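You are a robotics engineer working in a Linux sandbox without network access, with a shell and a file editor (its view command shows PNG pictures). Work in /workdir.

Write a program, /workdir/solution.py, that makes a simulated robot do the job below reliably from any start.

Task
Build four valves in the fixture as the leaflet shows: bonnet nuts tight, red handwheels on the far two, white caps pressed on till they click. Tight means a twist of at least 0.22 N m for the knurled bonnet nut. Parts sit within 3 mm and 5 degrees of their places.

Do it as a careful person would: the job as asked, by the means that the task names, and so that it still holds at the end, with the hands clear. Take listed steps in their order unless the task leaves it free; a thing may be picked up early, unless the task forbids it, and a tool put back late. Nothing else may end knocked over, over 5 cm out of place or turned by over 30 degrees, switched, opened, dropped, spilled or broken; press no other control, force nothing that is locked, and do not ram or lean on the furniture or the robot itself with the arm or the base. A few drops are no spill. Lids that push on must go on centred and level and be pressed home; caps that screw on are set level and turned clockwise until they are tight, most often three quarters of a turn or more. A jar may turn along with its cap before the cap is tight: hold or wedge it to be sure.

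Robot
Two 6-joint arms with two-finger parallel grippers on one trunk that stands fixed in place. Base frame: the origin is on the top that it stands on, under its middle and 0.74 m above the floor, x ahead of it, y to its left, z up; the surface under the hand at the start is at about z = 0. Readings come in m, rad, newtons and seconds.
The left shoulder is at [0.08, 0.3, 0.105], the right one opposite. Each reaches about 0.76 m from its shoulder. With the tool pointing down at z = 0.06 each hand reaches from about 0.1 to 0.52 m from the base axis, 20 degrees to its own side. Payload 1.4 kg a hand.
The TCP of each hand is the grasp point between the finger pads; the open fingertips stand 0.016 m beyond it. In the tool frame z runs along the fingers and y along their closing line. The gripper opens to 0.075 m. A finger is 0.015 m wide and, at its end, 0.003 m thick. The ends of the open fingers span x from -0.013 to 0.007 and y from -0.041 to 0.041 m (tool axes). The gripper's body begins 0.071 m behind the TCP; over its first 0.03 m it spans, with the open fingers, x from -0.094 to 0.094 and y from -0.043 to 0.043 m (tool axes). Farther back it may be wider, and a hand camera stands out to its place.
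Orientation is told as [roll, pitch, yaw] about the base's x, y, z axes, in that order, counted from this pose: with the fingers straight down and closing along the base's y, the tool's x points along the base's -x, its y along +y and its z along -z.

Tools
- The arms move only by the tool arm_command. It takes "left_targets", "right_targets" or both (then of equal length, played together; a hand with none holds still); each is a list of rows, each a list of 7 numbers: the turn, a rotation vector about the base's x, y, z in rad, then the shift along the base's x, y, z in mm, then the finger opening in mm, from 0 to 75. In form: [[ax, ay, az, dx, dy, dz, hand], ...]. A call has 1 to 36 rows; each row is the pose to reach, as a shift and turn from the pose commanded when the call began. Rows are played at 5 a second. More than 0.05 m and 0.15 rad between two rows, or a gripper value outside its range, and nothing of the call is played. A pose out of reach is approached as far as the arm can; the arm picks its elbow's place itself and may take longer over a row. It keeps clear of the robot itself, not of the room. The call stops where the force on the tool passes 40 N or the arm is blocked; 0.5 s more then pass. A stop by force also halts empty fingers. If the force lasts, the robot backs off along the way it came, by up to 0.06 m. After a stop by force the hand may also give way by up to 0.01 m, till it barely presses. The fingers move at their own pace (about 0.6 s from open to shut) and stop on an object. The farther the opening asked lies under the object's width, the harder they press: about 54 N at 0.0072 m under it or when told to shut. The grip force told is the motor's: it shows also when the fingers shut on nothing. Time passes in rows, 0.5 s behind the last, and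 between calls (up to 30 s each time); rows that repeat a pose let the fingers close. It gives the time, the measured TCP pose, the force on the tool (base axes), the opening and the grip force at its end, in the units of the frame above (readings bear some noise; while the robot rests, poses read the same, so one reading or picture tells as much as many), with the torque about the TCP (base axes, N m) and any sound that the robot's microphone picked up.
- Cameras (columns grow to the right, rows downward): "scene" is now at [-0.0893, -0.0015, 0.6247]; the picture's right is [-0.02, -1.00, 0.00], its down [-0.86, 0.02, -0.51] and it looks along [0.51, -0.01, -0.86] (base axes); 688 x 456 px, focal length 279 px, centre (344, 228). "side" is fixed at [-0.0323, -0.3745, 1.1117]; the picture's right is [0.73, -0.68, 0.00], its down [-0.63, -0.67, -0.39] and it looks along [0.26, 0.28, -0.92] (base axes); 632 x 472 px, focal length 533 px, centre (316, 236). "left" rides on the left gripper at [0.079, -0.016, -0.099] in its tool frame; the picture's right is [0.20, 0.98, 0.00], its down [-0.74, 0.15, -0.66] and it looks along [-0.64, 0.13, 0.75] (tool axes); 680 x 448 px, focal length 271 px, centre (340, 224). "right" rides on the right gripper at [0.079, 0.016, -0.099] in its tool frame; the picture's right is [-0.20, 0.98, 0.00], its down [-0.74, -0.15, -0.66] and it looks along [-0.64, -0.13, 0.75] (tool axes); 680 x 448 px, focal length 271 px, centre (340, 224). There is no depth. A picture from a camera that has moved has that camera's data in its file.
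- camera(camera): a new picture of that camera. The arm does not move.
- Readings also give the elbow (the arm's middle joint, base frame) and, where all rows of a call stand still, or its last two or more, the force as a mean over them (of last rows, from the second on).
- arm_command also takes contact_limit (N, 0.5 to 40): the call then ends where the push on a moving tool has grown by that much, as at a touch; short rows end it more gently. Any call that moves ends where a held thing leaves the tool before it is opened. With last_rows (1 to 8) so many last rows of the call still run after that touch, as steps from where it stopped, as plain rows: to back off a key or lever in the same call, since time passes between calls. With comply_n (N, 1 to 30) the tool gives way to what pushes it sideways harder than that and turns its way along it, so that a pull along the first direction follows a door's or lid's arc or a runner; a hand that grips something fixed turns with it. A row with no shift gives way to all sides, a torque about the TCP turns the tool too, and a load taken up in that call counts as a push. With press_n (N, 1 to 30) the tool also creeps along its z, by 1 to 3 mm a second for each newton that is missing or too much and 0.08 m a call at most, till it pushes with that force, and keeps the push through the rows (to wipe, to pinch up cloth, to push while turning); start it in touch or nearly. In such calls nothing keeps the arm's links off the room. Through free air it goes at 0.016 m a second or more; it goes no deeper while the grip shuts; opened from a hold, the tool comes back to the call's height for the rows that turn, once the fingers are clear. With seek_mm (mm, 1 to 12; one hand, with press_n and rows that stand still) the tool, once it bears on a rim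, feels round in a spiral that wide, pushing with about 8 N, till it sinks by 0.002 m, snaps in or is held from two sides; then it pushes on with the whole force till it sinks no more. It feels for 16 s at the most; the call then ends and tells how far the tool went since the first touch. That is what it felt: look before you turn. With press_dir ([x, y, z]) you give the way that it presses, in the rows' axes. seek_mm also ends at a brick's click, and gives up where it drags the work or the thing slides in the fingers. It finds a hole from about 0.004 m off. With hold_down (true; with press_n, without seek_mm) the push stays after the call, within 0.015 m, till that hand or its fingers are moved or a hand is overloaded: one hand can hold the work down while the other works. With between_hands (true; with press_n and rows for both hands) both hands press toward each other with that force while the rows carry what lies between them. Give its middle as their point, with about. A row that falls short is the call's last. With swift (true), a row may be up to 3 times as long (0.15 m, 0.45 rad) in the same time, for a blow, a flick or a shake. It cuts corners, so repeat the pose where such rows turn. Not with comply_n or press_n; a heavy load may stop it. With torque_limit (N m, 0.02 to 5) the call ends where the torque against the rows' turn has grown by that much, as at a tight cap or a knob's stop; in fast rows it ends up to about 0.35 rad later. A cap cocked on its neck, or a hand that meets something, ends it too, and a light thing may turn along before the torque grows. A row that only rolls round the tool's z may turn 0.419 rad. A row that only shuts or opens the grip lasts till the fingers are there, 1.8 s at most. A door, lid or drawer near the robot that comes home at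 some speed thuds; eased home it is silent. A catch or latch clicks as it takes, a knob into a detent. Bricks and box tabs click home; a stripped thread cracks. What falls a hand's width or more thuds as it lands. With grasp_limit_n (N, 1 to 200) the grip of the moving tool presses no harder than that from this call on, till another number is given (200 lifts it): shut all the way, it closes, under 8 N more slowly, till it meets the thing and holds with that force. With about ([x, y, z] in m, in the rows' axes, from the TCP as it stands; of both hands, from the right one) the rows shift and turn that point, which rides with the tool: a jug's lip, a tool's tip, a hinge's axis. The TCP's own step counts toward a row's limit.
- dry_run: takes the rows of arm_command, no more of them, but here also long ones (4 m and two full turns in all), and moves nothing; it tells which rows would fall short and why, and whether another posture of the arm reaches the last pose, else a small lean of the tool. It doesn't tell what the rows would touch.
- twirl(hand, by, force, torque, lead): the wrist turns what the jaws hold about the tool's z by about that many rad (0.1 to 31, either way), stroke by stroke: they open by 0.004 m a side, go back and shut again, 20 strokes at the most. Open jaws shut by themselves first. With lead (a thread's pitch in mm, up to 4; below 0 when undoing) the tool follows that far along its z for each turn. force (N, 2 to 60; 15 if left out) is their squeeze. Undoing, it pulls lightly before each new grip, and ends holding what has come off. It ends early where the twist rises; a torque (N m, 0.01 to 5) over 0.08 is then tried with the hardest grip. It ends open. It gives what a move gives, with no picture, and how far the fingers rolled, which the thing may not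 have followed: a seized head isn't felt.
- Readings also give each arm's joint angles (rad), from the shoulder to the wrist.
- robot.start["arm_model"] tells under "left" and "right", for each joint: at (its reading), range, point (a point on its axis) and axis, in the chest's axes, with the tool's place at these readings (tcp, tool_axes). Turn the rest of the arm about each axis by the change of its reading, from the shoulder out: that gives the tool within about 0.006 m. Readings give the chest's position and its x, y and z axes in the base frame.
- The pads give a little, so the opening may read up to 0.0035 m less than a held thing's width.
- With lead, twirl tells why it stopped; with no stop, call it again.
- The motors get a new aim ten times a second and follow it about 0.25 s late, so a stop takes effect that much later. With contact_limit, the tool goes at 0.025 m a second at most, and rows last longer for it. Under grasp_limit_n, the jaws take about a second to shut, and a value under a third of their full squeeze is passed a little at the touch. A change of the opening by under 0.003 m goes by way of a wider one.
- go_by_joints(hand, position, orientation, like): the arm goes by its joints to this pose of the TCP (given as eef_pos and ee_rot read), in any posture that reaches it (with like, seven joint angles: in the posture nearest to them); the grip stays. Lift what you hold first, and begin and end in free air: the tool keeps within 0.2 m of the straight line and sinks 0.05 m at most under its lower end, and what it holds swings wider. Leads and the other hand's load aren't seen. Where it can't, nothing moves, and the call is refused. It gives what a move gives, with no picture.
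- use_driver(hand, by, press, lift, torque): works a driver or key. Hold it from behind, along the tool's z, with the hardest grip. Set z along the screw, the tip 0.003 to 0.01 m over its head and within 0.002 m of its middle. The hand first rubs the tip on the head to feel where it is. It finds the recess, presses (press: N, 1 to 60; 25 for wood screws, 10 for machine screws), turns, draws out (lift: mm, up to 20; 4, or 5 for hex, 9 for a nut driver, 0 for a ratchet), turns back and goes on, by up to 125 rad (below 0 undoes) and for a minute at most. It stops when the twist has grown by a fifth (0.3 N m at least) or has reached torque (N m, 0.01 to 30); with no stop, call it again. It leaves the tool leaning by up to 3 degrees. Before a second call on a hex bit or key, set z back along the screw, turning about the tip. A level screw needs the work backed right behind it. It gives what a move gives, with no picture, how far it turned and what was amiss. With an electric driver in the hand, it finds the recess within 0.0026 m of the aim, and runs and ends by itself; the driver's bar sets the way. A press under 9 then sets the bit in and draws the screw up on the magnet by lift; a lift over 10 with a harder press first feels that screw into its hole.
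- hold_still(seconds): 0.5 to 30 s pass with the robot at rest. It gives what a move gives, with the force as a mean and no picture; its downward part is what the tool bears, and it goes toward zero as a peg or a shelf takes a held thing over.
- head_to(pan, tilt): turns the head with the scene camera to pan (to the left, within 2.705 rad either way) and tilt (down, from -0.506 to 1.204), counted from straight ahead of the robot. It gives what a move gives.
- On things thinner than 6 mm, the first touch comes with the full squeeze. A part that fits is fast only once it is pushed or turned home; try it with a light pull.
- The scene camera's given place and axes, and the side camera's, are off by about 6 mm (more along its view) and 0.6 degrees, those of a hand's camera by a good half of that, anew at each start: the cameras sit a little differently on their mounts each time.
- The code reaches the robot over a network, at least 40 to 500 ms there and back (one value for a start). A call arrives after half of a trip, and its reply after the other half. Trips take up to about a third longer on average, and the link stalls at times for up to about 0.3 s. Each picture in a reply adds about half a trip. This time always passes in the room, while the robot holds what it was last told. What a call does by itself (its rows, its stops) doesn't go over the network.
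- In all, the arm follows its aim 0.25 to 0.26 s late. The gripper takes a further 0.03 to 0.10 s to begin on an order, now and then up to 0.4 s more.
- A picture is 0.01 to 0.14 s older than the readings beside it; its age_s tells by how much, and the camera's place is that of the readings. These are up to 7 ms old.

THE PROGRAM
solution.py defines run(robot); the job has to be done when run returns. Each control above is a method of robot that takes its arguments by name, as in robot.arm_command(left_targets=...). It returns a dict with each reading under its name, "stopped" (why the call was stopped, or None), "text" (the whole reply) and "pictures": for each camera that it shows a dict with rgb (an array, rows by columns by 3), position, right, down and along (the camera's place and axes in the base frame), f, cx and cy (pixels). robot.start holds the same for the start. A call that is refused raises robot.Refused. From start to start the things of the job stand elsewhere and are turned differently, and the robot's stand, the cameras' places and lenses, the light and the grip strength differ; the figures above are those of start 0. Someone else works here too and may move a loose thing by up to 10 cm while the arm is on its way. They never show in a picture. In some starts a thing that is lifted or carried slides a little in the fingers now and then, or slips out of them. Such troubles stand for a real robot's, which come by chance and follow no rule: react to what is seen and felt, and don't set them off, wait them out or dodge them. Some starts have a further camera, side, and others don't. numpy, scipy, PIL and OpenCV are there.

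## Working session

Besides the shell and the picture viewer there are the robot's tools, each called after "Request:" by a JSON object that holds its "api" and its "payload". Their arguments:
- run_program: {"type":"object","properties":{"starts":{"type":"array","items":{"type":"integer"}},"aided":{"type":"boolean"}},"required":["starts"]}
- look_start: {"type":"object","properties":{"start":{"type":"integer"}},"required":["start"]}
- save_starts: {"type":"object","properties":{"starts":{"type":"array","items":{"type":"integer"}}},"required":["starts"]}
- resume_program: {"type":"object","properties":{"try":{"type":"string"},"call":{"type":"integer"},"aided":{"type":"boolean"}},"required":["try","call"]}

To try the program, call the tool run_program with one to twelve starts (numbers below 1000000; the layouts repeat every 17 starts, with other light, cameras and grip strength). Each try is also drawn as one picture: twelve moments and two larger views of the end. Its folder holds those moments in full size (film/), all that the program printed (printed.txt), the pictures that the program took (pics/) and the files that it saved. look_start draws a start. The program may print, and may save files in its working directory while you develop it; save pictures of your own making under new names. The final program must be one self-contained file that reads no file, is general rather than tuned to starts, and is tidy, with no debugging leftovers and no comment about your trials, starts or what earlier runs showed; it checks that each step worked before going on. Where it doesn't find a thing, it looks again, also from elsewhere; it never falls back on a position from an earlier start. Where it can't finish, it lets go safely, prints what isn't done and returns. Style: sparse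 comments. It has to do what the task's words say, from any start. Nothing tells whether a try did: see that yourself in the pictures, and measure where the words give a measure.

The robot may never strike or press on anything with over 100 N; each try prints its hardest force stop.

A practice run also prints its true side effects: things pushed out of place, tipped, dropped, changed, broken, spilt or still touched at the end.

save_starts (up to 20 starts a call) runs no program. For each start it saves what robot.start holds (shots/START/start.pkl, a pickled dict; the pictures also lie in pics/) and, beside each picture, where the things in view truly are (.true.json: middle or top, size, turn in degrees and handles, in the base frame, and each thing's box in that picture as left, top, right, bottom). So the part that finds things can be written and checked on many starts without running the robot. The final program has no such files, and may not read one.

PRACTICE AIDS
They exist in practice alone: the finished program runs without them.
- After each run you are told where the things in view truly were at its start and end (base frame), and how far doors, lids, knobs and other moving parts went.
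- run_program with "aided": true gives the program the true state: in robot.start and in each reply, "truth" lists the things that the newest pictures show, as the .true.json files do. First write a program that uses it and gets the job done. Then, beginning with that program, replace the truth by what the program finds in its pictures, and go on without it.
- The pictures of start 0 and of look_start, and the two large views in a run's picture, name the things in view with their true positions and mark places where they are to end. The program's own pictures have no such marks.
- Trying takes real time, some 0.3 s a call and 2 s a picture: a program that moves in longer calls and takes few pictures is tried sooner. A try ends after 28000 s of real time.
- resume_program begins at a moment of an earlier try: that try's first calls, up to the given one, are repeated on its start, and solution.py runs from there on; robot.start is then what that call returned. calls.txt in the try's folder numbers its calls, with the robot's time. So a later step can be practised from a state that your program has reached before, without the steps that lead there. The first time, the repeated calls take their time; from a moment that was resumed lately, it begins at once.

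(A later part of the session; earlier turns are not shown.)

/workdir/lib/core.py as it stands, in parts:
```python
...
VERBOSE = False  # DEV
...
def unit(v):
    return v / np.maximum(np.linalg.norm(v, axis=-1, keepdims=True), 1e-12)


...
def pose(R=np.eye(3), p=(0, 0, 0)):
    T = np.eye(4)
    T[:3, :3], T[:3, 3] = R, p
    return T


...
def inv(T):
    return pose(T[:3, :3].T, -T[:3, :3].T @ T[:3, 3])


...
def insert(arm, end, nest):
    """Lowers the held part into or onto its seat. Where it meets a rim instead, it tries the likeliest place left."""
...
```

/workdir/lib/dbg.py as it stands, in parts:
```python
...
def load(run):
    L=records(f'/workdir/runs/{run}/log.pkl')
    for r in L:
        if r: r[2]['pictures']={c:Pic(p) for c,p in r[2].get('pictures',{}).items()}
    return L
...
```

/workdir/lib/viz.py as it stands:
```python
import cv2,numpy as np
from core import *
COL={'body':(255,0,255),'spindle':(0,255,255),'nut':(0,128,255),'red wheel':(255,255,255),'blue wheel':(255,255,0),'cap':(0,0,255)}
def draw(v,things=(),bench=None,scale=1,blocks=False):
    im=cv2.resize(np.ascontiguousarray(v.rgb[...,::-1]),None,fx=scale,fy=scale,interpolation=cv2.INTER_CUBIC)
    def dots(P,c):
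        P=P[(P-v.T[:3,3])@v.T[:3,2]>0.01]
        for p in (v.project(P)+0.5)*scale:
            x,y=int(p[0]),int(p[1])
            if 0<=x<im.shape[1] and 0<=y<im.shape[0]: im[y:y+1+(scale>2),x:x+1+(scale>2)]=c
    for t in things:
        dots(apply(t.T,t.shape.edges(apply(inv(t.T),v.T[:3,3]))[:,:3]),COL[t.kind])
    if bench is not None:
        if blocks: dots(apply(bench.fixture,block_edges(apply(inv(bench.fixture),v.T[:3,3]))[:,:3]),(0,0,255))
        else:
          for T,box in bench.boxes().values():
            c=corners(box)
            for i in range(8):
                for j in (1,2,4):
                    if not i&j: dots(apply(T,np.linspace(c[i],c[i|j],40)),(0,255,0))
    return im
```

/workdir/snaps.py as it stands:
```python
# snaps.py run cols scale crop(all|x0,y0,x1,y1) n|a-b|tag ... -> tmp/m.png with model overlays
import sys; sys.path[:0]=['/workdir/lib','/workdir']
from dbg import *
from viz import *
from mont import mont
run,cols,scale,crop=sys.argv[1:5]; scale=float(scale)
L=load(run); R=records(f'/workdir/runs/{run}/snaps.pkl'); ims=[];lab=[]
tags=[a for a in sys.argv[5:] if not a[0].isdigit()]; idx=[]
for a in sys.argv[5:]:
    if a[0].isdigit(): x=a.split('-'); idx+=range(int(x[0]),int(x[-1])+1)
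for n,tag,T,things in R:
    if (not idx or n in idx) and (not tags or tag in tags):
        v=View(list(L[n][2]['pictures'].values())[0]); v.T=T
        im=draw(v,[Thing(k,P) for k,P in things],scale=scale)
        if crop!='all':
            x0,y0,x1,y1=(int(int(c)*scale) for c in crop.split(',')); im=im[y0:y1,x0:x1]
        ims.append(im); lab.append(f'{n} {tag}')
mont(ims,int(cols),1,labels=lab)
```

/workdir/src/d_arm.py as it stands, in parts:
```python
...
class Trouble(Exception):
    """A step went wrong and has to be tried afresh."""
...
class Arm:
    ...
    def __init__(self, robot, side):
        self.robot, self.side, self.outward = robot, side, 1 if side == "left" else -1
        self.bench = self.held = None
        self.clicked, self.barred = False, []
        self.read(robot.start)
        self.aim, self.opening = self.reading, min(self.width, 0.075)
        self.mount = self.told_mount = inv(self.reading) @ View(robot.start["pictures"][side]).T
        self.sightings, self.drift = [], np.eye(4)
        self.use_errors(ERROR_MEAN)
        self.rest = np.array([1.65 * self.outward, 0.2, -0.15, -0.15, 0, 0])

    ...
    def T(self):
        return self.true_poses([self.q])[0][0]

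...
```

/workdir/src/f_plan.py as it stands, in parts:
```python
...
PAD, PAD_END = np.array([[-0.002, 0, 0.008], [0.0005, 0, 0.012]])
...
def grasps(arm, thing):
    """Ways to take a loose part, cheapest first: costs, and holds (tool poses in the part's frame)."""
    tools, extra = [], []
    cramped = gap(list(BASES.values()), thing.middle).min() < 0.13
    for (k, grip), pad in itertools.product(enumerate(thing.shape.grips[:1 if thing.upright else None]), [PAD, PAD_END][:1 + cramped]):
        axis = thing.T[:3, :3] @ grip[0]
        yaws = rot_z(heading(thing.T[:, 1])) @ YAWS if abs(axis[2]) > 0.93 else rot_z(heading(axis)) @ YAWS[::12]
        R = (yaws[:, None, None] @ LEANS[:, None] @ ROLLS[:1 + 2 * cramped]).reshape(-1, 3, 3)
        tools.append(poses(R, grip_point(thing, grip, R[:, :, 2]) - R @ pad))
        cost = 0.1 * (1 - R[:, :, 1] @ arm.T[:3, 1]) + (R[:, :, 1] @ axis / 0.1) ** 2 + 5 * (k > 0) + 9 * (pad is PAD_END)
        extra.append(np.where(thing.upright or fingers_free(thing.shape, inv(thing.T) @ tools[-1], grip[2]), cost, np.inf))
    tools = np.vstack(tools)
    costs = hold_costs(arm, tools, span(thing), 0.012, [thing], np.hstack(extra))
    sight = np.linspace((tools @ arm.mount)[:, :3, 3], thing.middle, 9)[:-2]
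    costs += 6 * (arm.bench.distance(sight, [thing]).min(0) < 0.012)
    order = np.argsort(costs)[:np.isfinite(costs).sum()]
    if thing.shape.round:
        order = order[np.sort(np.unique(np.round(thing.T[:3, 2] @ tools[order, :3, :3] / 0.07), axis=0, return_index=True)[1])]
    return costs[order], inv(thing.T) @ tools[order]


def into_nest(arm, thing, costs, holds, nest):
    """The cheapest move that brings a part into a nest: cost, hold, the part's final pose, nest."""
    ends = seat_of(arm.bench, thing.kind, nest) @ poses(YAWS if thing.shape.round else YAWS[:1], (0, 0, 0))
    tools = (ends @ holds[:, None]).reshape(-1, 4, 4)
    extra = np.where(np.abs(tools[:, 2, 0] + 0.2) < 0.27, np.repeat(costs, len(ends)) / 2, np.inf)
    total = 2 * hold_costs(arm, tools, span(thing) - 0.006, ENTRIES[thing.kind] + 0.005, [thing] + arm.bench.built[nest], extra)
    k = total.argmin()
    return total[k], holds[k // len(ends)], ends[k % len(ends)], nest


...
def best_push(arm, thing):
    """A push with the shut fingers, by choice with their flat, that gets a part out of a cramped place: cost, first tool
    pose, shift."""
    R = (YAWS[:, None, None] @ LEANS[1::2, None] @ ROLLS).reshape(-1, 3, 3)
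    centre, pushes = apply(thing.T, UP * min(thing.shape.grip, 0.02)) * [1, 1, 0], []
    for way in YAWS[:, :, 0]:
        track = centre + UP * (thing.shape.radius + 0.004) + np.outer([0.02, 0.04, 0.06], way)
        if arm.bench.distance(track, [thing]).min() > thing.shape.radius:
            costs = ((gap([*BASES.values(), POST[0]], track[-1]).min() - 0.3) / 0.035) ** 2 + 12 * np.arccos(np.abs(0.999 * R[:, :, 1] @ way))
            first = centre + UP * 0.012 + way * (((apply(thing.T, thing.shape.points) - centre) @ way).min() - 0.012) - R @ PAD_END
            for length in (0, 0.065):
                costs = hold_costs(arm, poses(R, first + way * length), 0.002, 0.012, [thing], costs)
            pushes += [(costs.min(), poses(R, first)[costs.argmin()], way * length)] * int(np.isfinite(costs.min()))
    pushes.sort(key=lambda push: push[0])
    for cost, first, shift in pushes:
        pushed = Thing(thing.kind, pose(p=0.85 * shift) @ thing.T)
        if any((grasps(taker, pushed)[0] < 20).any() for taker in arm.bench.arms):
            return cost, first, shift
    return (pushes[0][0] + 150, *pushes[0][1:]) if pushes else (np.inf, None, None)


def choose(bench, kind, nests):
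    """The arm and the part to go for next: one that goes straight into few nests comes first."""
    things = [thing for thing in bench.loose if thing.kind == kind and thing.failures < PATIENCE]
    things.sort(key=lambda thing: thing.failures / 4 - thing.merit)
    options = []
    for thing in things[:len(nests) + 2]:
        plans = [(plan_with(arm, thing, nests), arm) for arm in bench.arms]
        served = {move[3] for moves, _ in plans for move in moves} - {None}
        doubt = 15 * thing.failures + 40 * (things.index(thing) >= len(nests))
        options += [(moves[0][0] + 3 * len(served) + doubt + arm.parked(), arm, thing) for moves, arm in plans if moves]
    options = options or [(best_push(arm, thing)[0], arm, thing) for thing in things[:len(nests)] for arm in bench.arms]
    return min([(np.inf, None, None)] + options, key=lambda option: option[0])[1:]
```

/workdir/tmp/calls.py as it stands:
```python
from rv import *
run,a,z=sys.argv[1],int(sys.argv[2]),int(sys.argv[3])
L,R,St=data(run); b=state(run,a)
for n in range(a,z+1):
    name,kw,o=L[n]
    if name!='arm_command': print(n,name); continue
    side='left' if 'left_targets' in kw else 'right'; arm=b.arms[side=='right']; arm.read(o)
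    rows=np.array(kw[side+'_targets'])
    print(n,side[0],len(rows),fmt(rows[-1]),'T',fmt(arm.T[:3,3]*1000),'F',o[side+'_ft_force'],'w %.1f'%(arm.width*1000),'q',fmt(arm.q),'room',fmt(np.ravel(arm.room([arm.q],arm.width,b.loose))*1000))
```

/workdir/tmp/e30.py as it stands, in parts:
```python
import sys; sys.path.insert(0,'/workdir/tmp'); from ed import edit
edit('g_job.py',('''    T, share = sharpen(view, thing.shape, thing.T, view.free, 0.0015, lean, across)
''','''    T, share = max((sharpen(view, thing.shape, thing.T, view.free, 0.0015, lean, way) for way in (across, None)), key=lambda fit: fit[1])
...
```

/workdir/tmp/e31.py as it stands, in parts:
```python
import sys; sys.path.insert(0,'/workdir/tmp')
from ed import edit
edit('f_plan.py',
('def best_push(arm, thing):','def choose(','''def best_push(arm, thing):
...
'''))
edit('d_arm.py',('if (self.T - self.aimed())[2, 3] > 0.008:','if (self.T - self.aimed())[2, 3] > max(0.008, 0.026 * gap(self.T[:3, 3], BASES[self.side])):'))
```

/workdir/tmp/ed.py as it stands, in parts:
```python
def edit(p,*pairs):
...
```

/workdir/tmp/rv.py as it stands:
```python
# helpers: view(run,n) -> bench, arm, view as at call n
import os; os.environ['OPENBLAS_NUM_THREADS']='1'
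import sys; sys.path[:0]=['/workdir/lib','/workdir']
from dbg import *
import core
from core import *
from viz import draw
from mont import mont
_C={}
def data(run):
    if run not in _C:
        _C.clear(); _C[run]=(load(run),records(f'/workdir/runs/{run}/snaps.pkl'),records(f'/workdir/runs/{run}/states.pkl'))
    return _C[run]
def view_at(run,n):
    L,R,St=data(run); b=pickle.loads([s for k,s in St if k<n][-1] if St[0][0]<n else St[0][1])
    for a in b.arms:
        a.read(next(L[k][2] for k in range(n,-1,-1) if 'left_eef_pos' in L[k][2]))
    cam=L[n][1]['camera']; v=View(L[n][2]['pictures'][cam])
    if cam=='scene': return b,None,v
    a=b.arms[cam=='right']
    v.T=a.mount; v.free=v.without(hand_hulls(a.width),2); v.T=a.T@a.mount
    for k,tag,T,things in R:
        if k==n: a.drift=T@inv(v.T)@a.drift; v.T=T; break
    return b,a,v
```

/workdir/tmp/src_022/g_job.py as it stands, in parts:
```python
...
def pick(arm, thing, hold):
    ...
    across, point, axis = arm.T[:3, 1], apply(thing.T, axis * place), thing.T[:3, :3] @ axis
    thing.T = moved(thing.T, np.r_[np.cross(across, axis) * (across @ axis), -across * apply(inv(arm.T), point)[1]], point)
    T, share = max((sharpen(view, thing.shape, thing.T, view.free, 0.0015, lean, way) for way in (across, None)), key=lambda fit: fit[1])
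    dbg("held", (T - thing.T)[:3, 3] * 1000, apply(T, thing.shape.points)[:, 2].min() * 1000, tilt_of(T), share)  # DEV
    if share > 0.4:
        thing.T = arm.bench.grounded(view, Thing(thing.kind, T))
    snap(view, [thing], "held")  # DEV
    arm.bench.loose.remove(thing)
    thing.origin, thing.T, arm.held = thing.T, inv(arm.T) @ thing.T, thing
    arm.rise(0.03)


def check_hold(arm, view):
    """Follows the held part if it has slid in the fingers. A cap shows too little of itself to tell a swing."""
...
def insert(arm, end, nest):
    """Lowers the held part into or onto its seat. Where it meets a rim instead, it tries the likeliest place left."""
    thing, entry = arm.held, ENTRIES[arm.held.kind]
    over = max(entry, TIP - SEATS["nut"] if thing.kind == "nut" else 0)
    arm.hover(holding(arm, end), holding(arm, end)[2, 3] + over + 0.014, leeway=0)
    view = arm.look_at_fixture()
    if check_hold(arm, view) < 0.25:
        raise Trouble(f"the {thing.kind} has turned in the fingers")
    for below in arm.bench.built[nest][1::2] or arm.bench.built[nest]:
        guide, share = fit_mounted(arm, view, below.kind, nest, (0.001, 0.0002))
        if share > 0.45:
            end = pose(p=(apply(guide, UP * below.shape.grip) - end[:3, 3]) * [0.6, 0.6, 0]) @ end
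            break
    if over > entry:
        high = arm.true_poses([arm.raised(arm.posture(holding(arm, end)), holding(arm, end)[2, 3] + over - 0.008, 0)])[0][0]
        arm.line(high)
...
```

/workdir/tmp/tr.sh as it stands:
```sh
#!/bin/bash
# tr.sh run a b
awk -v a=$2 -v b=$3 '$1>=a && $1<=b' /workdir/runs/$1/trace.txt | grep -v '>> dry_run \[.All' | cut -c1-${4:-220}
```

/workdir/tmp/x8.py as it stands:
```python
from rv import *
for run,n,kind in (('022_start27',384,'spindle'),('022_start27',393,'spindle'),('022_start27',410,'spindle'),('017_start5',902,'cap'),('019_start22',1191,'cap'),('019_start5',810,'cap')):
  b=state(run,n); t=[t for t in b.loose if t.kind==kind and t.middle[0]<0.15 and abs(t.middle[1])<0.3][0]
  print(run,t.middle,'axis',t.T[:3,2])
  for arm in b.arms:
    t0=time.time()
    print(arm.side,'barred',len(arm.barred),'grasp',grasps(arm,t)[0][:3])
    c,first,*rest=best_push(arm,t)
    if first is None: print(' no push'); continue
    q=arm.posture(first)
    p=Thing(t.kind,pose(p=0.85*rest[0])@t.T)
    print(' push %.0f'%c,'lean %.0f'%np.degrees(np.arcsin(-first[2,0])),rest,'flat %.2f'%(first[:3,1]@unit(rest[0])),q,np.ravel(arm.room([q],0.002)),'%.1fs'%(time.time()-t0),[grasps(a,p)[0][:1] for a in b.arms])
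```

```bash
cd /workdir; cat > tmp/e32.py <<'EOF'
import sys; sys.path.insert(0,'/workdir/tmp')
from ed import edit
edit('f_plan.py',
('    pushes.sort(key=lambda push: push[0])','def choose(','''    best, start = (np.inf, None, None), thing.T
    for cost, first, shift in sorted(pushes, key=lambda push: push[0]):
        if cost < best[0] - 8:
            thing.T = pose(p=0.85 * shift) @ start
            dbg(cost, shift * 1000, first[:3, 1] @ unit(shift), [grasps(taker, thing)[0].min(initial=150) for taker in arm.bench.arms]) if VERBOSE else 0  # DEV
            cost += min(grasps(taker, thing)[0].min(initial=150) for taker in arm.bench.arms)
            best = (cost, first, shift) if cost < best[0] else best
    thing.T = start
    return best


'''))
EOF
python3 tmp/e32.py; python3 build.py; cd tmp; sed -i 's/^from rv import \*/from rv import *\ncore.VERBOSE=True; S["echo"]=1/' x8.py;  python3 x8.py; grep -n "PUSH" -B3 -A8 ../runs/019_start44/trace.txt | cut -c1-200 | head -60
```

```text
022_start27 [ 0.033 -0.136  0.016] axis [-0.217  0.954  0.206]
left barred 0 grasp []
42.23 [62.8 16.8 0.0] 0.40 [150.0 28.1]
43.42 [65.0 0.0 0.0] -0.30 [67.8 40.5]
50.50 [-62.8 -16.8 0.0] 0.05 [150.0 29.3]
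52.74 [-65.0 0.0 0.0] 0.33 [150.0 33.8]
53.14 [56.3 32.5 0.0] -0.15 [150.0 44.2]
58.31 [-56.3 -32.5 0.0] -0.15 [150.0 51.3]
59.39 [62.8 -16.8 0.0] -0.54 [52.5 150.0]
60.15 [-32.5 -56.3 0.0] -0.69 [150.0 81.4]
60.21 [-46.0 -46.0 0.0] -0.48 [150.0 150.0]
60.61 [-16.8 -62.8 0.0] -0.85 [150.0 150.0]
60.75 [-62.8 16.8 0.0] 0.30 [150.0 48.3]
 push 70 lean 39 [array([0.063, 0.017, 0.   ])] flat 0.40 [-1.503  0.535  0.029 -0.954 -0.659 -0.768] [-0.002  0.006  0.038] 5.6s [array([], dtype=float64), array([28.149])]
right barred 0 grasp [76.9]
37.49 [-62.8 -16.8 0.0] 0.71 [150.0 29.3]
38.40 [62.8 16.8 0.0] -0.69 [150.0 28.1]
40.05 [65.0 0.0 0.0] -0.83 [67.8 40.5]
46.55 [-65.0 0.0 0.0] 0.71 [150.0 33.8]
50.15 [-56.3 -32.5 0.0] 0.48 [150.0 51.3]
51.86 [56.3 32.5 0.0] -0.27 [150.0 44.2]
57.26 [62.8 -16.8 0.0] -0.87 [52.5 150.0]
 push 67 lean 6 [array([0.063, 0.017, 0.   ])] flat -0.69 [ 1.86  -0.233  0.871 -0.555 -0.169 -0.871] [0.002 0.007 0.034] 6.4s [array([], dtype=float64), array([28.149])]
022_start27 [ 0.033 -0.136  0.016] axis [-0.217  0.954  0.206]
left barred 0 grasp []
42.23 [62.8 16.8 0.0] 0.40 [150.0 26.0]
43.42 [65.0 0.0 0.0] -0.30 [67.8 41.1]
50.50 [-62.8 -16.8 0.0] 0.05 [150.0 23.2]
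52.74 [-65.0 0.0 0.0] 0.33 [150.0 30.4]
53.14 [56.3 32.5 0.0] -0.15 [150.0 43.1]
58.31 [-56.3 -32.5 0.0] -0.15 [150.0 53.2]
59.39 [62.8 -16.8 0.0] -0.54 [52.5 150.0]
60.15 [-32.5 -56.3 0.0] -0.69 [150.0 72.8]
 push 68 lean 39 [array([0.063, 0.017, 0.   ])] flat 0.40 [-1.503  0.535  0.029 -0.954 -0.659 -0.768] [-0.002  0.006  0.038] 3.3s [array([], dtype=float64), array([25.96])]
right barred 1 grasp []
38.11 [-62.8 -16.8 0.0] 0.71 [150.0 23.2]
38.85 [62.8 16.8 0.0] -0.69 [150.0 26.0]
40.86 [65.0 0.0 0.0] -0.83 [67.8 41.1]
47.11 [-65.0 0.0 0.0] 0.71 [150.0 30.4]
50.28 [-56.3 -32.5 0.0] 0.48 [150.0 53.2]
51.96 [56.3 32.5 0.0] -0.27 [150.0 43.1]
 push 61 lean -6 [array([-0.063, -0.017,  0.   ])] flat 0.71 [ 1.384 -0.121  0.801 -0.562  0.06  -0.376] [0.006 0.008 0.037] 7.5s [array([], dtype=float64), array([23.279])]
022_start27 [ 0.045 -0.192  0.015] axis [-0.242  0.945  0.219]
left barred 0 grasp []
 no push
right barred 1 grasp []
 no push
017_start5 [0.116 0.254 0.008] axis [ 0. -0.  1.]
left barred 0 grasp [49.905 55.739 60.285]
90.64 [16.8 -62.8 0.0] -0.99 [8.9 16.7]
 push 100 lean -39 [array([ 0.017, -0.063,  0.   ])] flat -0.99 [-0.125  0.235  0.84  -0.313 -0.072  0.28 ] [0.007 0.    0.021] 6.6s [array([8.897]), array([16.68])]
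right barred 0 grasp [100.182 105.262 111.282]
182.91 [-16.8 -62.8 0.0] -0.92 [40.7 69.9]
 push 224 lean -39 [array([-0.017, -0.063,  0.   ])] flat -0.92 [ 1.25   0.916 -0.388 -0.918  0.599 -1.9  ] [0.005 0.    0.014] 3.8s [array([40.741]), array([69.868])]
019_start22 [0.108 0.25  0.007] axis [ 0.001 -0.     1.   ]
left barred 0 grasp [47.537 52.362 57.616]
87.30 [16.8 -62.8 0.0] -0.99 [7.7 15.7]
 push 95 lean -39 [array([ 0.017, -0.063,  0.   ])] flat -0.99 [-0.124  0.24   0.837 -0.317 -0.078  0.28 ] [0.007 0.    0.021] 9.5s [array([7.673]), array([15.664])]
right barred 0 grasp [100.089 104.953 110.839]
176.82 [-16.8 -62.8 0.0] -0.92 [37.3 68.2]
 push 214 lean -39 [array([-0.017, -0.063,  0.   ])] flat -0.92 [ 1.249  0.919 -0.397 -0.905  0.604 -1.896] [0.005 0.    0.015] 2.5s [array([37.262]), array([68.248])]
019_start5 [0.104 0.247 0.007] axis [ 0.001 -0.001  1.   ]
left barred 0 grasp [77.478 84.523 86.16 ]
145.69 [16.8 -62.8 0.0] -0.99 [14.0 29.1]
149.33 [-0.0 -65.0 0.0] -0.98 [22.2 53.5]
 push 160 lean -39 [array([ 0.017, -0.063,  0.   ])] flat -0.99 [-0.171  0.197  0.887 -0.335 -0.102  0.317] [0.006 0.    0.009] 7.2s [array([14.028]), array([29.087])]
right barred 0 grasp []
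236.05 [-16.8 -62.8 0.0] -0.99 [44.1 92.9]
 push 280 lean -39 [array([-0.017, -0.063,  0.   ])] flat -0.99 [ 1.247  1.149 -0.851 -0.488  0.669 -1.575] [0.007 0.    0.008] 3.3s [array([44.081]), array([92.9])]
136-266    >> dry_run ["right hand would fall short: row 24 (row 24: the arm would meet the robot's body; short by 0.019 m and 0.0 rad; no clear posture reaches the last pose from here; it does with t
137-266 TROUBLE no way to get at the spindle
138-273 FETCH left spindle [36.1 -138.5 14.8]
139:274 PUSH
140-275    >> dry_run ['every row is in reach']
141-277 hover spindle True spindle [36.1 -138.5 14.8] [0.28 -2.74 -1.14] 0.77 tilt 77.50
142-278    >> dry_run ['every row is in reach']
143-289    >> dry_run ['every row is in reach']
144-291 FETCH right spindle [106.6 -140.4 15.0]
145-293    >> dry_run ['every row is in reach']
146-296 hover spindle True spindle [106.6 -140.4 15.0] [-1.45 0.66 -0.79] 0.89 tilt 78.71
147-297    >> dry_run ['every row is in reach']
```

```bash
cd /workdir; grep -n "body does not go" runs/0{17,19,22}_start*/trace.txt; for r in 31 48; do n=$(grep "body does not go" runs/022_start$r/trace.txt | head -1 | cut -d' ' -f1); bash tmp/tr.sh 022_start$r $((n-75)) $((n+50)) | grep -vE " sink |>>" ; echo; done
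```

```text
runs/019_start22/trace.txt:187:333 TROUBLE the body does not go into its seat
runs/022_start31/trace.txt:103:221 TROUBLE the body does not go into its seat
runs/022_start48/trace.txt:105:223 TROUBLE the body does not go into its seat
148 sight [1.05 0.21 -0.14]
148 mounted body 0 [-0.95 0.44 -0.32] 0.01 0.65 209
148 FETCH left body [184.9 264.5 24.3]
153 hover body True body [184.9 264.5 24.3] [0.08 -0.18 0.85] 1.01 tilt 0.68
155 plan 1 [374.8 53.1 26.6] lean 0.20 0.21 tilt 0.68 0.00
157 close look [-0.35 -0.86 -0.11] -0.59 0.70
159 grip 26.70 [2.29 -1.85 3.04] [-0.47 -0.44 0.84 -0.33 -0.17 -1.49]
160 held [2.71 -2.37 -0.20] -4.32 0.15 0.33
164 sight [-0.29 -0.14 -1.08]
164 hold 0.27 0.42  [-0.83 -0.22 -0.22] [0.00 -0.00 -0.01]
167 aligned 0 [0.00 0.00 0.00] [0.4 -0.2 15.9]
170 sunk [2.0 -2.0 8.8] [1.9 -2.1 8.9]
175 aligned 1 [-0.25 0.25 0.00] [-0.3 1.7 16.8]
177 sunk [-1.2 1.8 10.2] [-0.9 1.7 10.6]
182 aligned 2 [0.00 -0.25 0.00] [1.0 -0.2 16.9]
184 sunk [-0.6 0.4 9.8] [-0.1 0.6 10.2]
185 aligned 3 [-0.25 -0.75 0.00] [-0.3 -0.4 18.5]
187 sunk [-0.4 0.6 9.8] [-0.4 0.7 10.8]
190 aligned 4 [-1.00 -1.50 0.00] [-1.0 -1.1 15.1]
192 sunk [-1.3 -0.5 9.6] [-1.1 -1.1 9.9]
195 aligned 5 [2.50 0.25 0.00] [3.1 -0.2 16.5]
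197 sunk [3.6 -0.7 8.6] [2.1 0.4 9.3]
200 aligned 6 [-3.8 0.2 0.0] [-3.7 -0.2 13.9]
202 sunk [-4.5 0.1 10.2] [-4.4 -0.2 10.2]
207 aligned 7 [4.2 -0.5 0.0] [5.6 -1.3 16.3]
209 sunk [5.5 -1.4 8.2] [4.5 -0.6 9.0]
214 aligned 8 [-0.75 -3.00 0.00] [-1.4 -3.3 14.4]
216 sunk [-1.7 -2.3 9.7] [-1.9 -2.8 10.0]
218 aligned 9 [-3.3 2.8 0.0] [-2.7 2.0 13.0]
220 sunk [-2.6 1.3 9.4] [-2.5 1.2 9.7]
221 TROUBLE the body does not go into its seat
226 hold 0.26 0.42  [0.01 0.12 -0.05] [-0.00 0.00 0.00]
232 FETCH left body [139.6 61.9 25.5]
236 hover body True body [139.6 61.9 25.5] [-5.3 10.5 0.1] 1.02 tilt 0.58
238 plan 1 [374.8 53.1 26.6] lean 0.20 0.20 tilt 0.58 0.00
240 close look [0.25 -0.59 -0.72] -0.68 0.71
242 grip 28.00 [-0.48 0.90 0.82] [-1.37 -0.11 0.61 -0.76 0.01 -0.21]
243 held [-0.12 -0.35 -0.15] -0.40 0.01 0.70
248 sight [-1.34 -0.65 -1.13]
248 hold 0.37 0.61 SLID [-0.98 -0.14 2.08] [-0.00 -0.04 -0.07]
250 aligned 0 [0.00 0.00 0.00] [-0.2 -0.3 14.2]
253 sunk [-0.31 -0.14 -1.93] [-0.51 -0.27 -1.38]
256 sight [1.02 0.26 1.05]
256 mounted body 1 [-0.34 1.04 -1.05] 0.01 0.62 199
256 FETCH left spindle [168.2 160.3 32.0]
260 hover spindle True spindle [168.2 160.3 32.0] [-0.25 1.36 0.51] 1.05 tilt 0.22
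262 plan 2 [278.4 162.8 43.3] lean 0.20 0.19 tilt 0.22 0.00
264 close look [0.44 -0.14 -0.19] 0.22 0.75
266 grip 11.80 [0.14 0.44 0.22] [-1.02 -0.39 0.85 -0.68 0.18 0.72]
267 held [0.48 -0.12 0.06] 0.03 0.01 0.70
271 sight [-0.91 -0.69 -0.20]
271 hold 0.83 0.85  [-0.53 0.04 0.08] [0.00 -0.01 -0.00]
271 mounted body 2 [-1.03 0.75 -0.10] 0.00 0.65 179

148 aligned 0 [0.00 0.00 0.00] [0.6 -0.1 17.5]
151 sunk [-1.65 -0.39 0.56] [-1.07 -0.07 1.46]
154 sight [0.28 0.43 -0.04]
154 mounted body 0 [-0.59 0.74 0.34] 0.00 0.67 196
154 FETCH left body [167.5 260.5 25.2]
158 hover body True body [167.5 260.5 25.2] [-0.44 0.86 0.61] 1.02 tilt 0.33
160 plan 1 [355.1 48.3 26.6] lean 0.20 0.20 tilt 0.33 0.00
162 close look [0.95 -0.12 0.45] 0.74 0.73
164 grip 26.50 [4.5 -0.5 2.8] [-0.46 -0.44 0.84 -0.33 -0.15 -1.49]
165 held [-0.95 -2.61 1.21] -2.63 0.14 0.38
169 sight [-0.24 0.49 -0.71]
169 hold 0.35 0.47  [-0.99 0.04 -0.59] [-0.00 -0.00 -0.00]
170 aligned 0 [0.00 0.00 0.00] [-0.1 0.3 13.6]
172 sunk [-0.3 0.3 9.4] [-0.0 0.2 9.6]
174 aligned 1 [0.50 -0.50 0.00] [0.4 -0.9 15.8]
176 sunk [0.7 -0.9 9.0] [0.6 -1.1 9.7]
180 aligned 2 [-1.50 0.50 0.00] [-2.0 0.8 16.2]
182 sunk [-3.5 1.8 10.1] [-2.8 2.2 10.6]
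187 aligned 3 [1.50 0.75 0.00] [2.8 -0.3 16.3]
189 sunk [1.6 0.6 9.1] [1.7 0.8 9.7]
192 aligned 4 [-1.75 -0.50 0.00] [-1.8 -1.0 14.0]
194 sunk [-2.3 -0.6 9.5] [-2.5 -1.0 10.0]
198 aligned 5 [2.75 -1.50 0.00] [3.0 -1.8 16.3]
200 sunk [2.0 -1.6 8.9] [2.4 -1.4 9.6]
203 aligned 6 [-0.75 1.50 0.00] [-0.3 1.4 13.5]
205 sunk [0.3 1.8 9.8] [0.1 1.3 10.1]
209 aligned 7 [-0.75 -3.00 0.00] [-0.1 -3.2 15.7]
211 sunk [0.7 -3.5 8.8] [0.7 -3.6 9.3]
214 aligned 8 [5.0 0.2 0.0] [5.4 -0.1 15.2]
216 sunk [5.1 -0.3 8.4] [5.2 0.0 8.6]
220 aligned 9 [-4.5 0.2 0.0] [-4.5 -0.4 16.1]
222 sunk [-7.0 1.7 9.6] [-6.4 1.6 10.3]
223 TROUBLE the body does not go into its seat
228 hold 0.36 0.49  [-0.51 -0.11 -0.91] [-0.00 0.01 0.00]
234 FETCH left body [119.5 62.3 25.5]
238 hover body True body [119.5 62.3 25.5] [-5.0 10.6 1.3] 1.02 tilt 0.43
240 plan 1 [355.1 48.3 26.6] lean 0.20 0.20 tilt 0.43 0.00
242 close look [0.43 -0.32 0.08] 1.38 0.67
244 grip 28.00 [-1.16 0.49 -0.31] [-1.37 -0.12 0.61 -0.76 0.00 -0.24]
245 held [-0.20 0.37 -0.44] 0.31 0.00 0.73
249 sight [-1.53 -0.93 -1.21]
249 hold 0.65 0.68  [-0.01 -0.05 0.52] [0.00 0.00 -0.00]
252 aligned 0 [0.00 0.00 0.00] [0.4 -0.0 17.0]
255 sunk [-0.84 0.93 -1.00] [-0.33 0.90 -0.23]
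259 sight [1.30 1.09 -0.01]
259 mounted body 1 [-0.07 0.96 -0.67] 0.00 0.69 212
259 FETCH left spindle [149.8 157.9 31.8]
263 hover spindle True spindle [149.8 157.9 31.8] [-0.27 0.25 -0.00] 1.07 tilt 0.27
265 plan 2 [259.6 158.7 43.3] lean 0.20 0.19 tilt 0.27 0.00
267 close look [0.32 -0.41 -0.23] -0.52 0.80
269 grip 11.80 [0.83 0.14 0.64] [-1.02 -0.38 0.84 -0.67 0.18 0.72]
270 held [0.77 -0.01 -0.27] -0.42 0.01 0.74
```

```bash
cd /workdir; python3 snaps.py 022_start48 2 1.3 all 158-169; cd tmp; python3 calls.py 022_start48 160 167; python3 - <<'EOF'
from rv import *
for run,n in (('022_start48',165),('022_start31',160)):
    b,a,v=view_at(run,n); print(a.T, a.errors)
EOF
```

```text
160 l 4 [-0.0 -0.0 0.0 -0.4 1.1 -0.0 46.0] T [170.0 264.2 94.7] F [4.3, -0.5, 3.6] w 45.9 q [-0.45 -0.45 0.69 -0.16 -0.16 -1.50] room [58.0 74.5 56.6]
161 l 2 [-0.0 -0.0 0.0 -0.4 -0.1 -28.9 46.0] T [170.0 264.2 67.1] F [2.4, -0.3, 3.3] w 45.9 q [-0.45 -0.45 0.80 -0.27 -0.16 -1.50] room [55.4 46.9 49.0]
162 camera
163 l 2 [-0.0 -0.0 0.0 -0.4 -0.9 -13.5 46.0] T [169.5 263.9 53.2] F [0.3, 0.1, 0.8] w 45.9 q [-0.45 -0.43 0.85 -0.33 -0.16 -1.50] room [47.6 32.9 45.7]
164 l 1 [-0.00 -0.00 0.00 0.00 0.00 0.00 0.00] T [174.3 262.9 56.3] F [0.5, 0.1, 4.8] w 26.5 q [-0.46 -0.44 0.84 -0.33 -0.15 -1.49] room [53.2 38.0 58.7]
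165 camera
166 l 3 [0.0 0.0 -0.0 0.5 0.1 34.2 0.0] T [170.3 264.3 82.5] F [-0.1, -0.2, -3.8] w 26.5 q [-0.46 -0.44 0.74 -0.21 -0.16 -1.50] room [58.0 63.8 62.1]
167 dry_run
[[ 0.313  0.929 -0.195  0.174]
 [ 0.931 -0.341 -0.128  0.263]
 [-0.185 -0.141 -0.972  0.057]
 [ 0.     0.     0.     1.   ]] [ 0.004 -0.009  0.011  0.004  0.01  -0.004  0.004 -0.003  0.     0.072 -0.055  0.015]
[[ 0.304  0.931 -0.203  0.189]
 [ 0.932 -0.335 -0.138  0.264]
 [-0.196 -0.147 -0.969  0.057]
 [ 0.     0.     0.     1.   ]] [ 0.008 -0.007  0.018  0.021  0.015 -0.004  0.006 -0.005 -0.004  0.077 -0.057  0.011]
```

View /workdir/tmp/m.png

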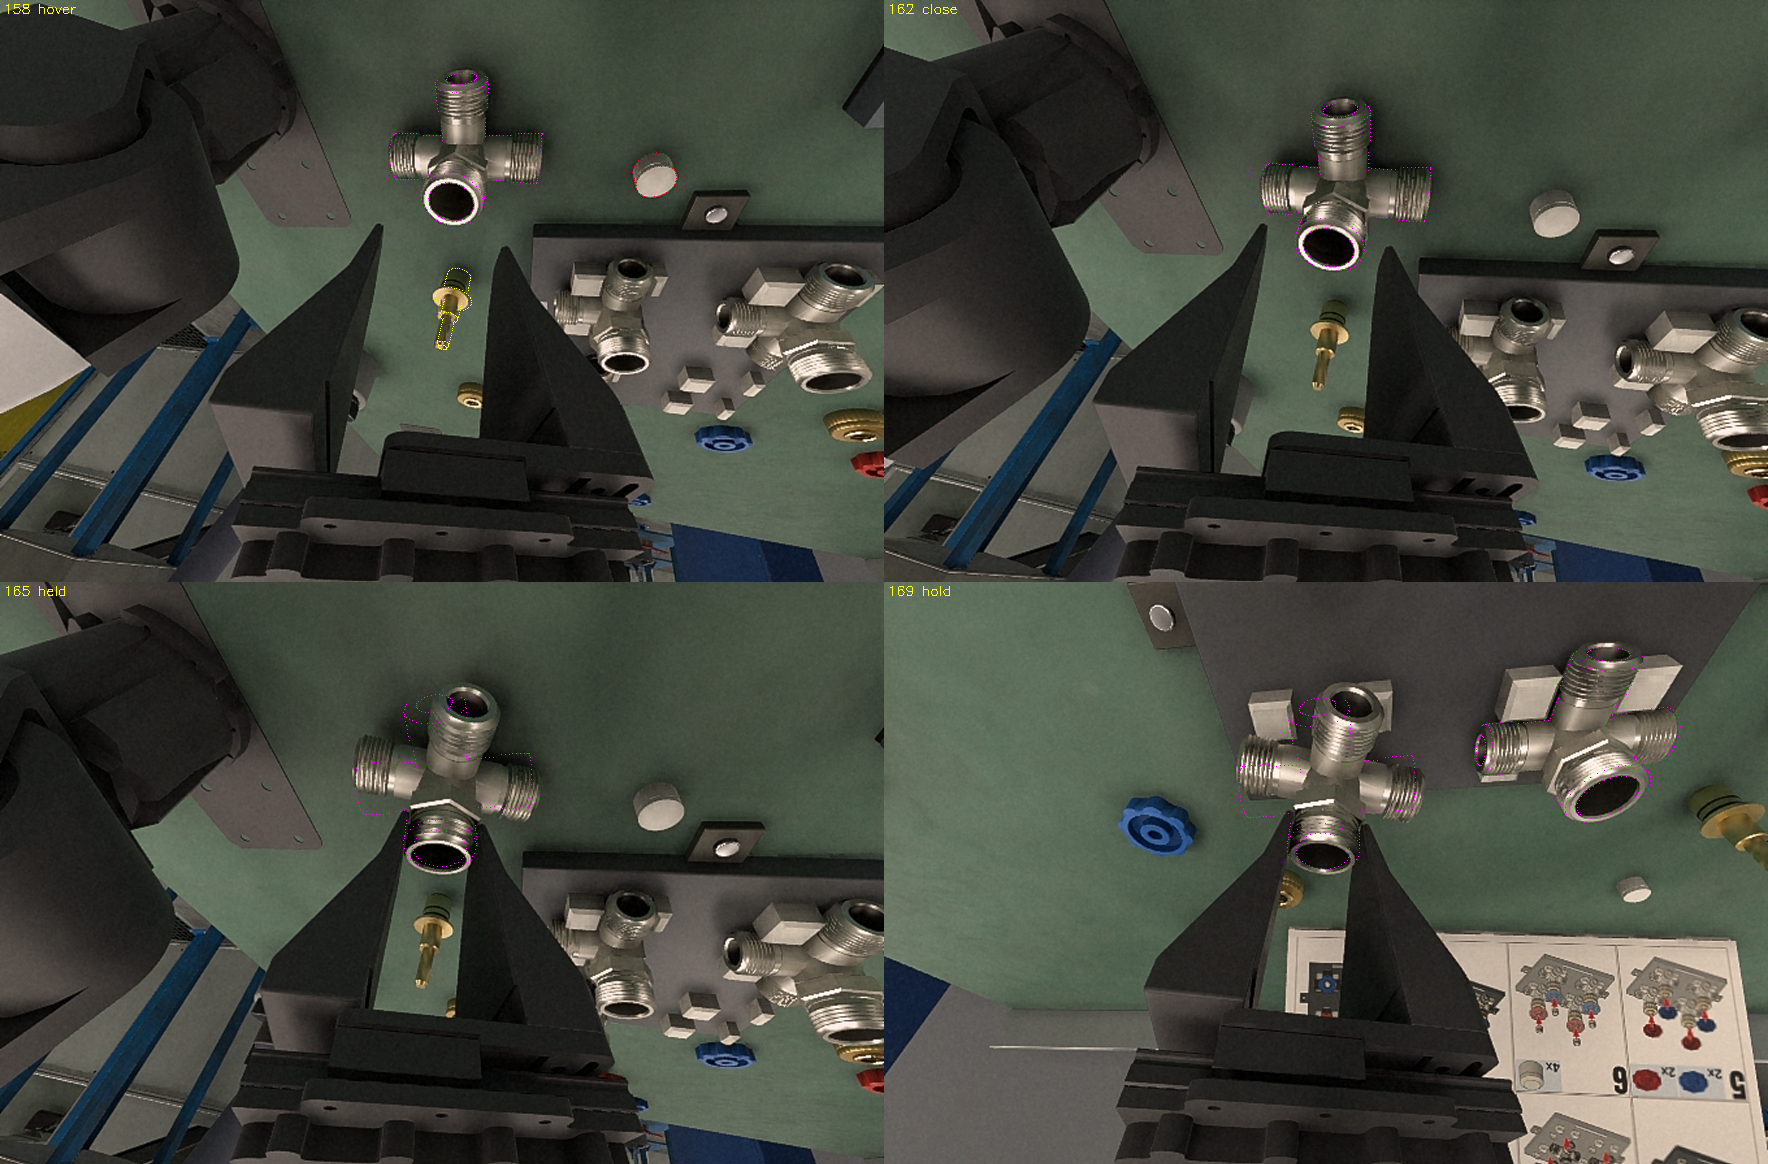

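```bash
cd /workdir; cat > tmp/e33.py <<'EOF'
import sys; sys.path.insert(0,'/workdir/tmp')
from ed import edit
edit('f_plan.py',
('''        cost = 0.1 * (1 - R[:, :, 1] @ arm.T[:3, 1]) + (R[:, :, 1] @ axis / 0.1) ** 2 + 5 * (k > 0) + 9 * (pad is PAD_END)
''','''        cost = 0.1 * (1 - R[:, :, 1] @ arm.T[:3, 1]) + (R[:, :, 1] @ axis / 0.1) ** 2
        cost += 5 * (k > 0) + 9 * (pad is PAD_END) + 150 * np.abs(R[:, 2, 1])
'''),
('''    extra = np.where(np.abs(tools[:, 2, 0] + 0.2) < 0.27, np.repeat(costs, len(ends)) / 2, np.inf)
''','''    level = (np.abs(tools[:, 2, 0] + 0.2) < 0.27) & (np.abs(tools[:, 2, 1]) < 0.11)
    extra = np.where(level, np.repeat(costs, len(ends)) / 2, np.inf)
'''),
('''/ 0.035) ** 2 + 12 * np.arccos(np.abs(0.999 * R[:, :, 1] @ way))
''','''/ 0.035) ** 2 + 40 * (track[-1, 0] < 0.05)
            costs += 12 * np.arccos(np.abs(0.999 * R[:, :, 1] @ way))
'''))
edit('g_job.py',
('''    thing.origin, thing.T, arm.held = thing.T, inv(arm.T) @ thing.T, thing
''','''    thing.origin, thing.T, arm.held, arm.held_width = thing.T, inv(arm.T) @ thing.T, thing, arm.width
'''),
('''    if check_hold(arm, view) < 0.25:
        raise Trouble(f"the {thing.kind} has turned in the fingers")''','''    if check_hold(arm, view) < 0.25 or abs(arm.width - arm.held_width) > 0.003:
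        raise Trouble(f"the {thing.kind} has shifted in the fingers")'''))
edit('d_arm.py',('self.bench = self.held = None','self.bench = self.held = self.held_width = None'))
EOF
python3 tmp/e33.py; python3 build.py; cd tmp; python3 x7.py; cat > w1.py <<'EOF'
from rv import *
import glob,re,collections
D=collections.defaultdict(list)
for d in sorted(glob.glob('/workdir/runs/022_*')+glob.glob('/workdir/runs/019_*')):
    run=d.split('/')[-1]; L=load(run); w=None
    for l in open(d+'/trace.txt'):
        p=l.split()
        if len(p)<3: continue
        if p[1]=='FETCH': kind=p[3]
        if p[1]=='grip': w=float(p[2])
        if p[1]=='hold' and w:
            n=int(p[0]); side=L[n][1]['camera']
            o=next(L[k][2] for k in range(n,0,-1) if 'left_eef_pos' in L[k][2])
            dw=o[side+'_gripper_width']*1000-w
            if abs(dw)>0.7: print(run,n,kind,w,round(dw,1),p[2:5])
    del L
EOF
python3 w1.py
```

```text
017_start5 [0.116 0.254 0.008] [0.059 0.308 0.   ]
left move 97.72261979504174 grasp [60.285]
 push 100 lean -39 [array([ 0.017, -0.063,  0.   ])] [-0.125  0.235  0.84  -0.313 -0.072  0.28 ] [0.007 0.    0.021] 10.3s
right move 158.81800970850216 grasp [119.799]
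 push 224 lean -39 [array([-0.017, -0.063,  0.   ])] [ 1.25   0.916 -0.388 -0.918  0.599 -1.9  ] [0.005 0.    0.014] 4.0s
019_start22 [0.108 0.25  0.007] [0.051 0.305 0.   ]
left move 96.75748982229912 grasp [57.616]
 push 95 lean -39 [array([ 0.017, -0.063,  0.   ])] [-0.124  0.24   0.837 -0.317 -0.078  0.28 ] [0.007 0.    0.021] 9.4s
right move 153.30231002291896 grasp [116.717]
 push 214 lean -39 [array([-0.017, -0.063,  0.   ])] [ 1.249  0.919 -0.397 -0.905  0.604 -1.896] [0.005 0.    0.015] 2.8s
019_start5 [0.104 0.247 0.007] [0.059 0.307 0.   ]
left move 114.91311487907291 grasp [77.478]
 push 160 lean -39 [array([ 0.017, -0.063,  0.   ])] [-0.171  0.197  0.887 -0.335 -0.102  0.317] [0.006 0.    0.009] 8.3s
right move [] grasp []
 push 281 lean -39 [array([-0.017, -0.063,  0.   ])] [ 1.247  1.149 -0.851 -0.488  0.669 -1.575] [0.007 0.    0.008] 3.8s
019_start22 170 body 27.8 -1.4 ['0.45', '0.47', '[-0.23']
019_start22 339 body 27.8 -1.4 ['0.39', '0.39', '[-0.12']
019_start22 416 spindle 11.8 -5.1 ['0.12', '0.48', '[0.02']
019_start22 421 spindle 11.8 -5.1 ['0.15', '0.34', '[-0.21']
022_start20 184 spindle 11.9 -5.1 ['0.33', '0.48', '[0.06']
022_start20 192 spindle 11.9 -5.1 ['0.04', '0.31', '[0.32']
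022_start25 194 body 27.3 -0.9 ['0.42', '0.59', 'SLID']
022_start47 204 body 27.9 -1.7 ['0.39', '0.59', 'SLID']
```

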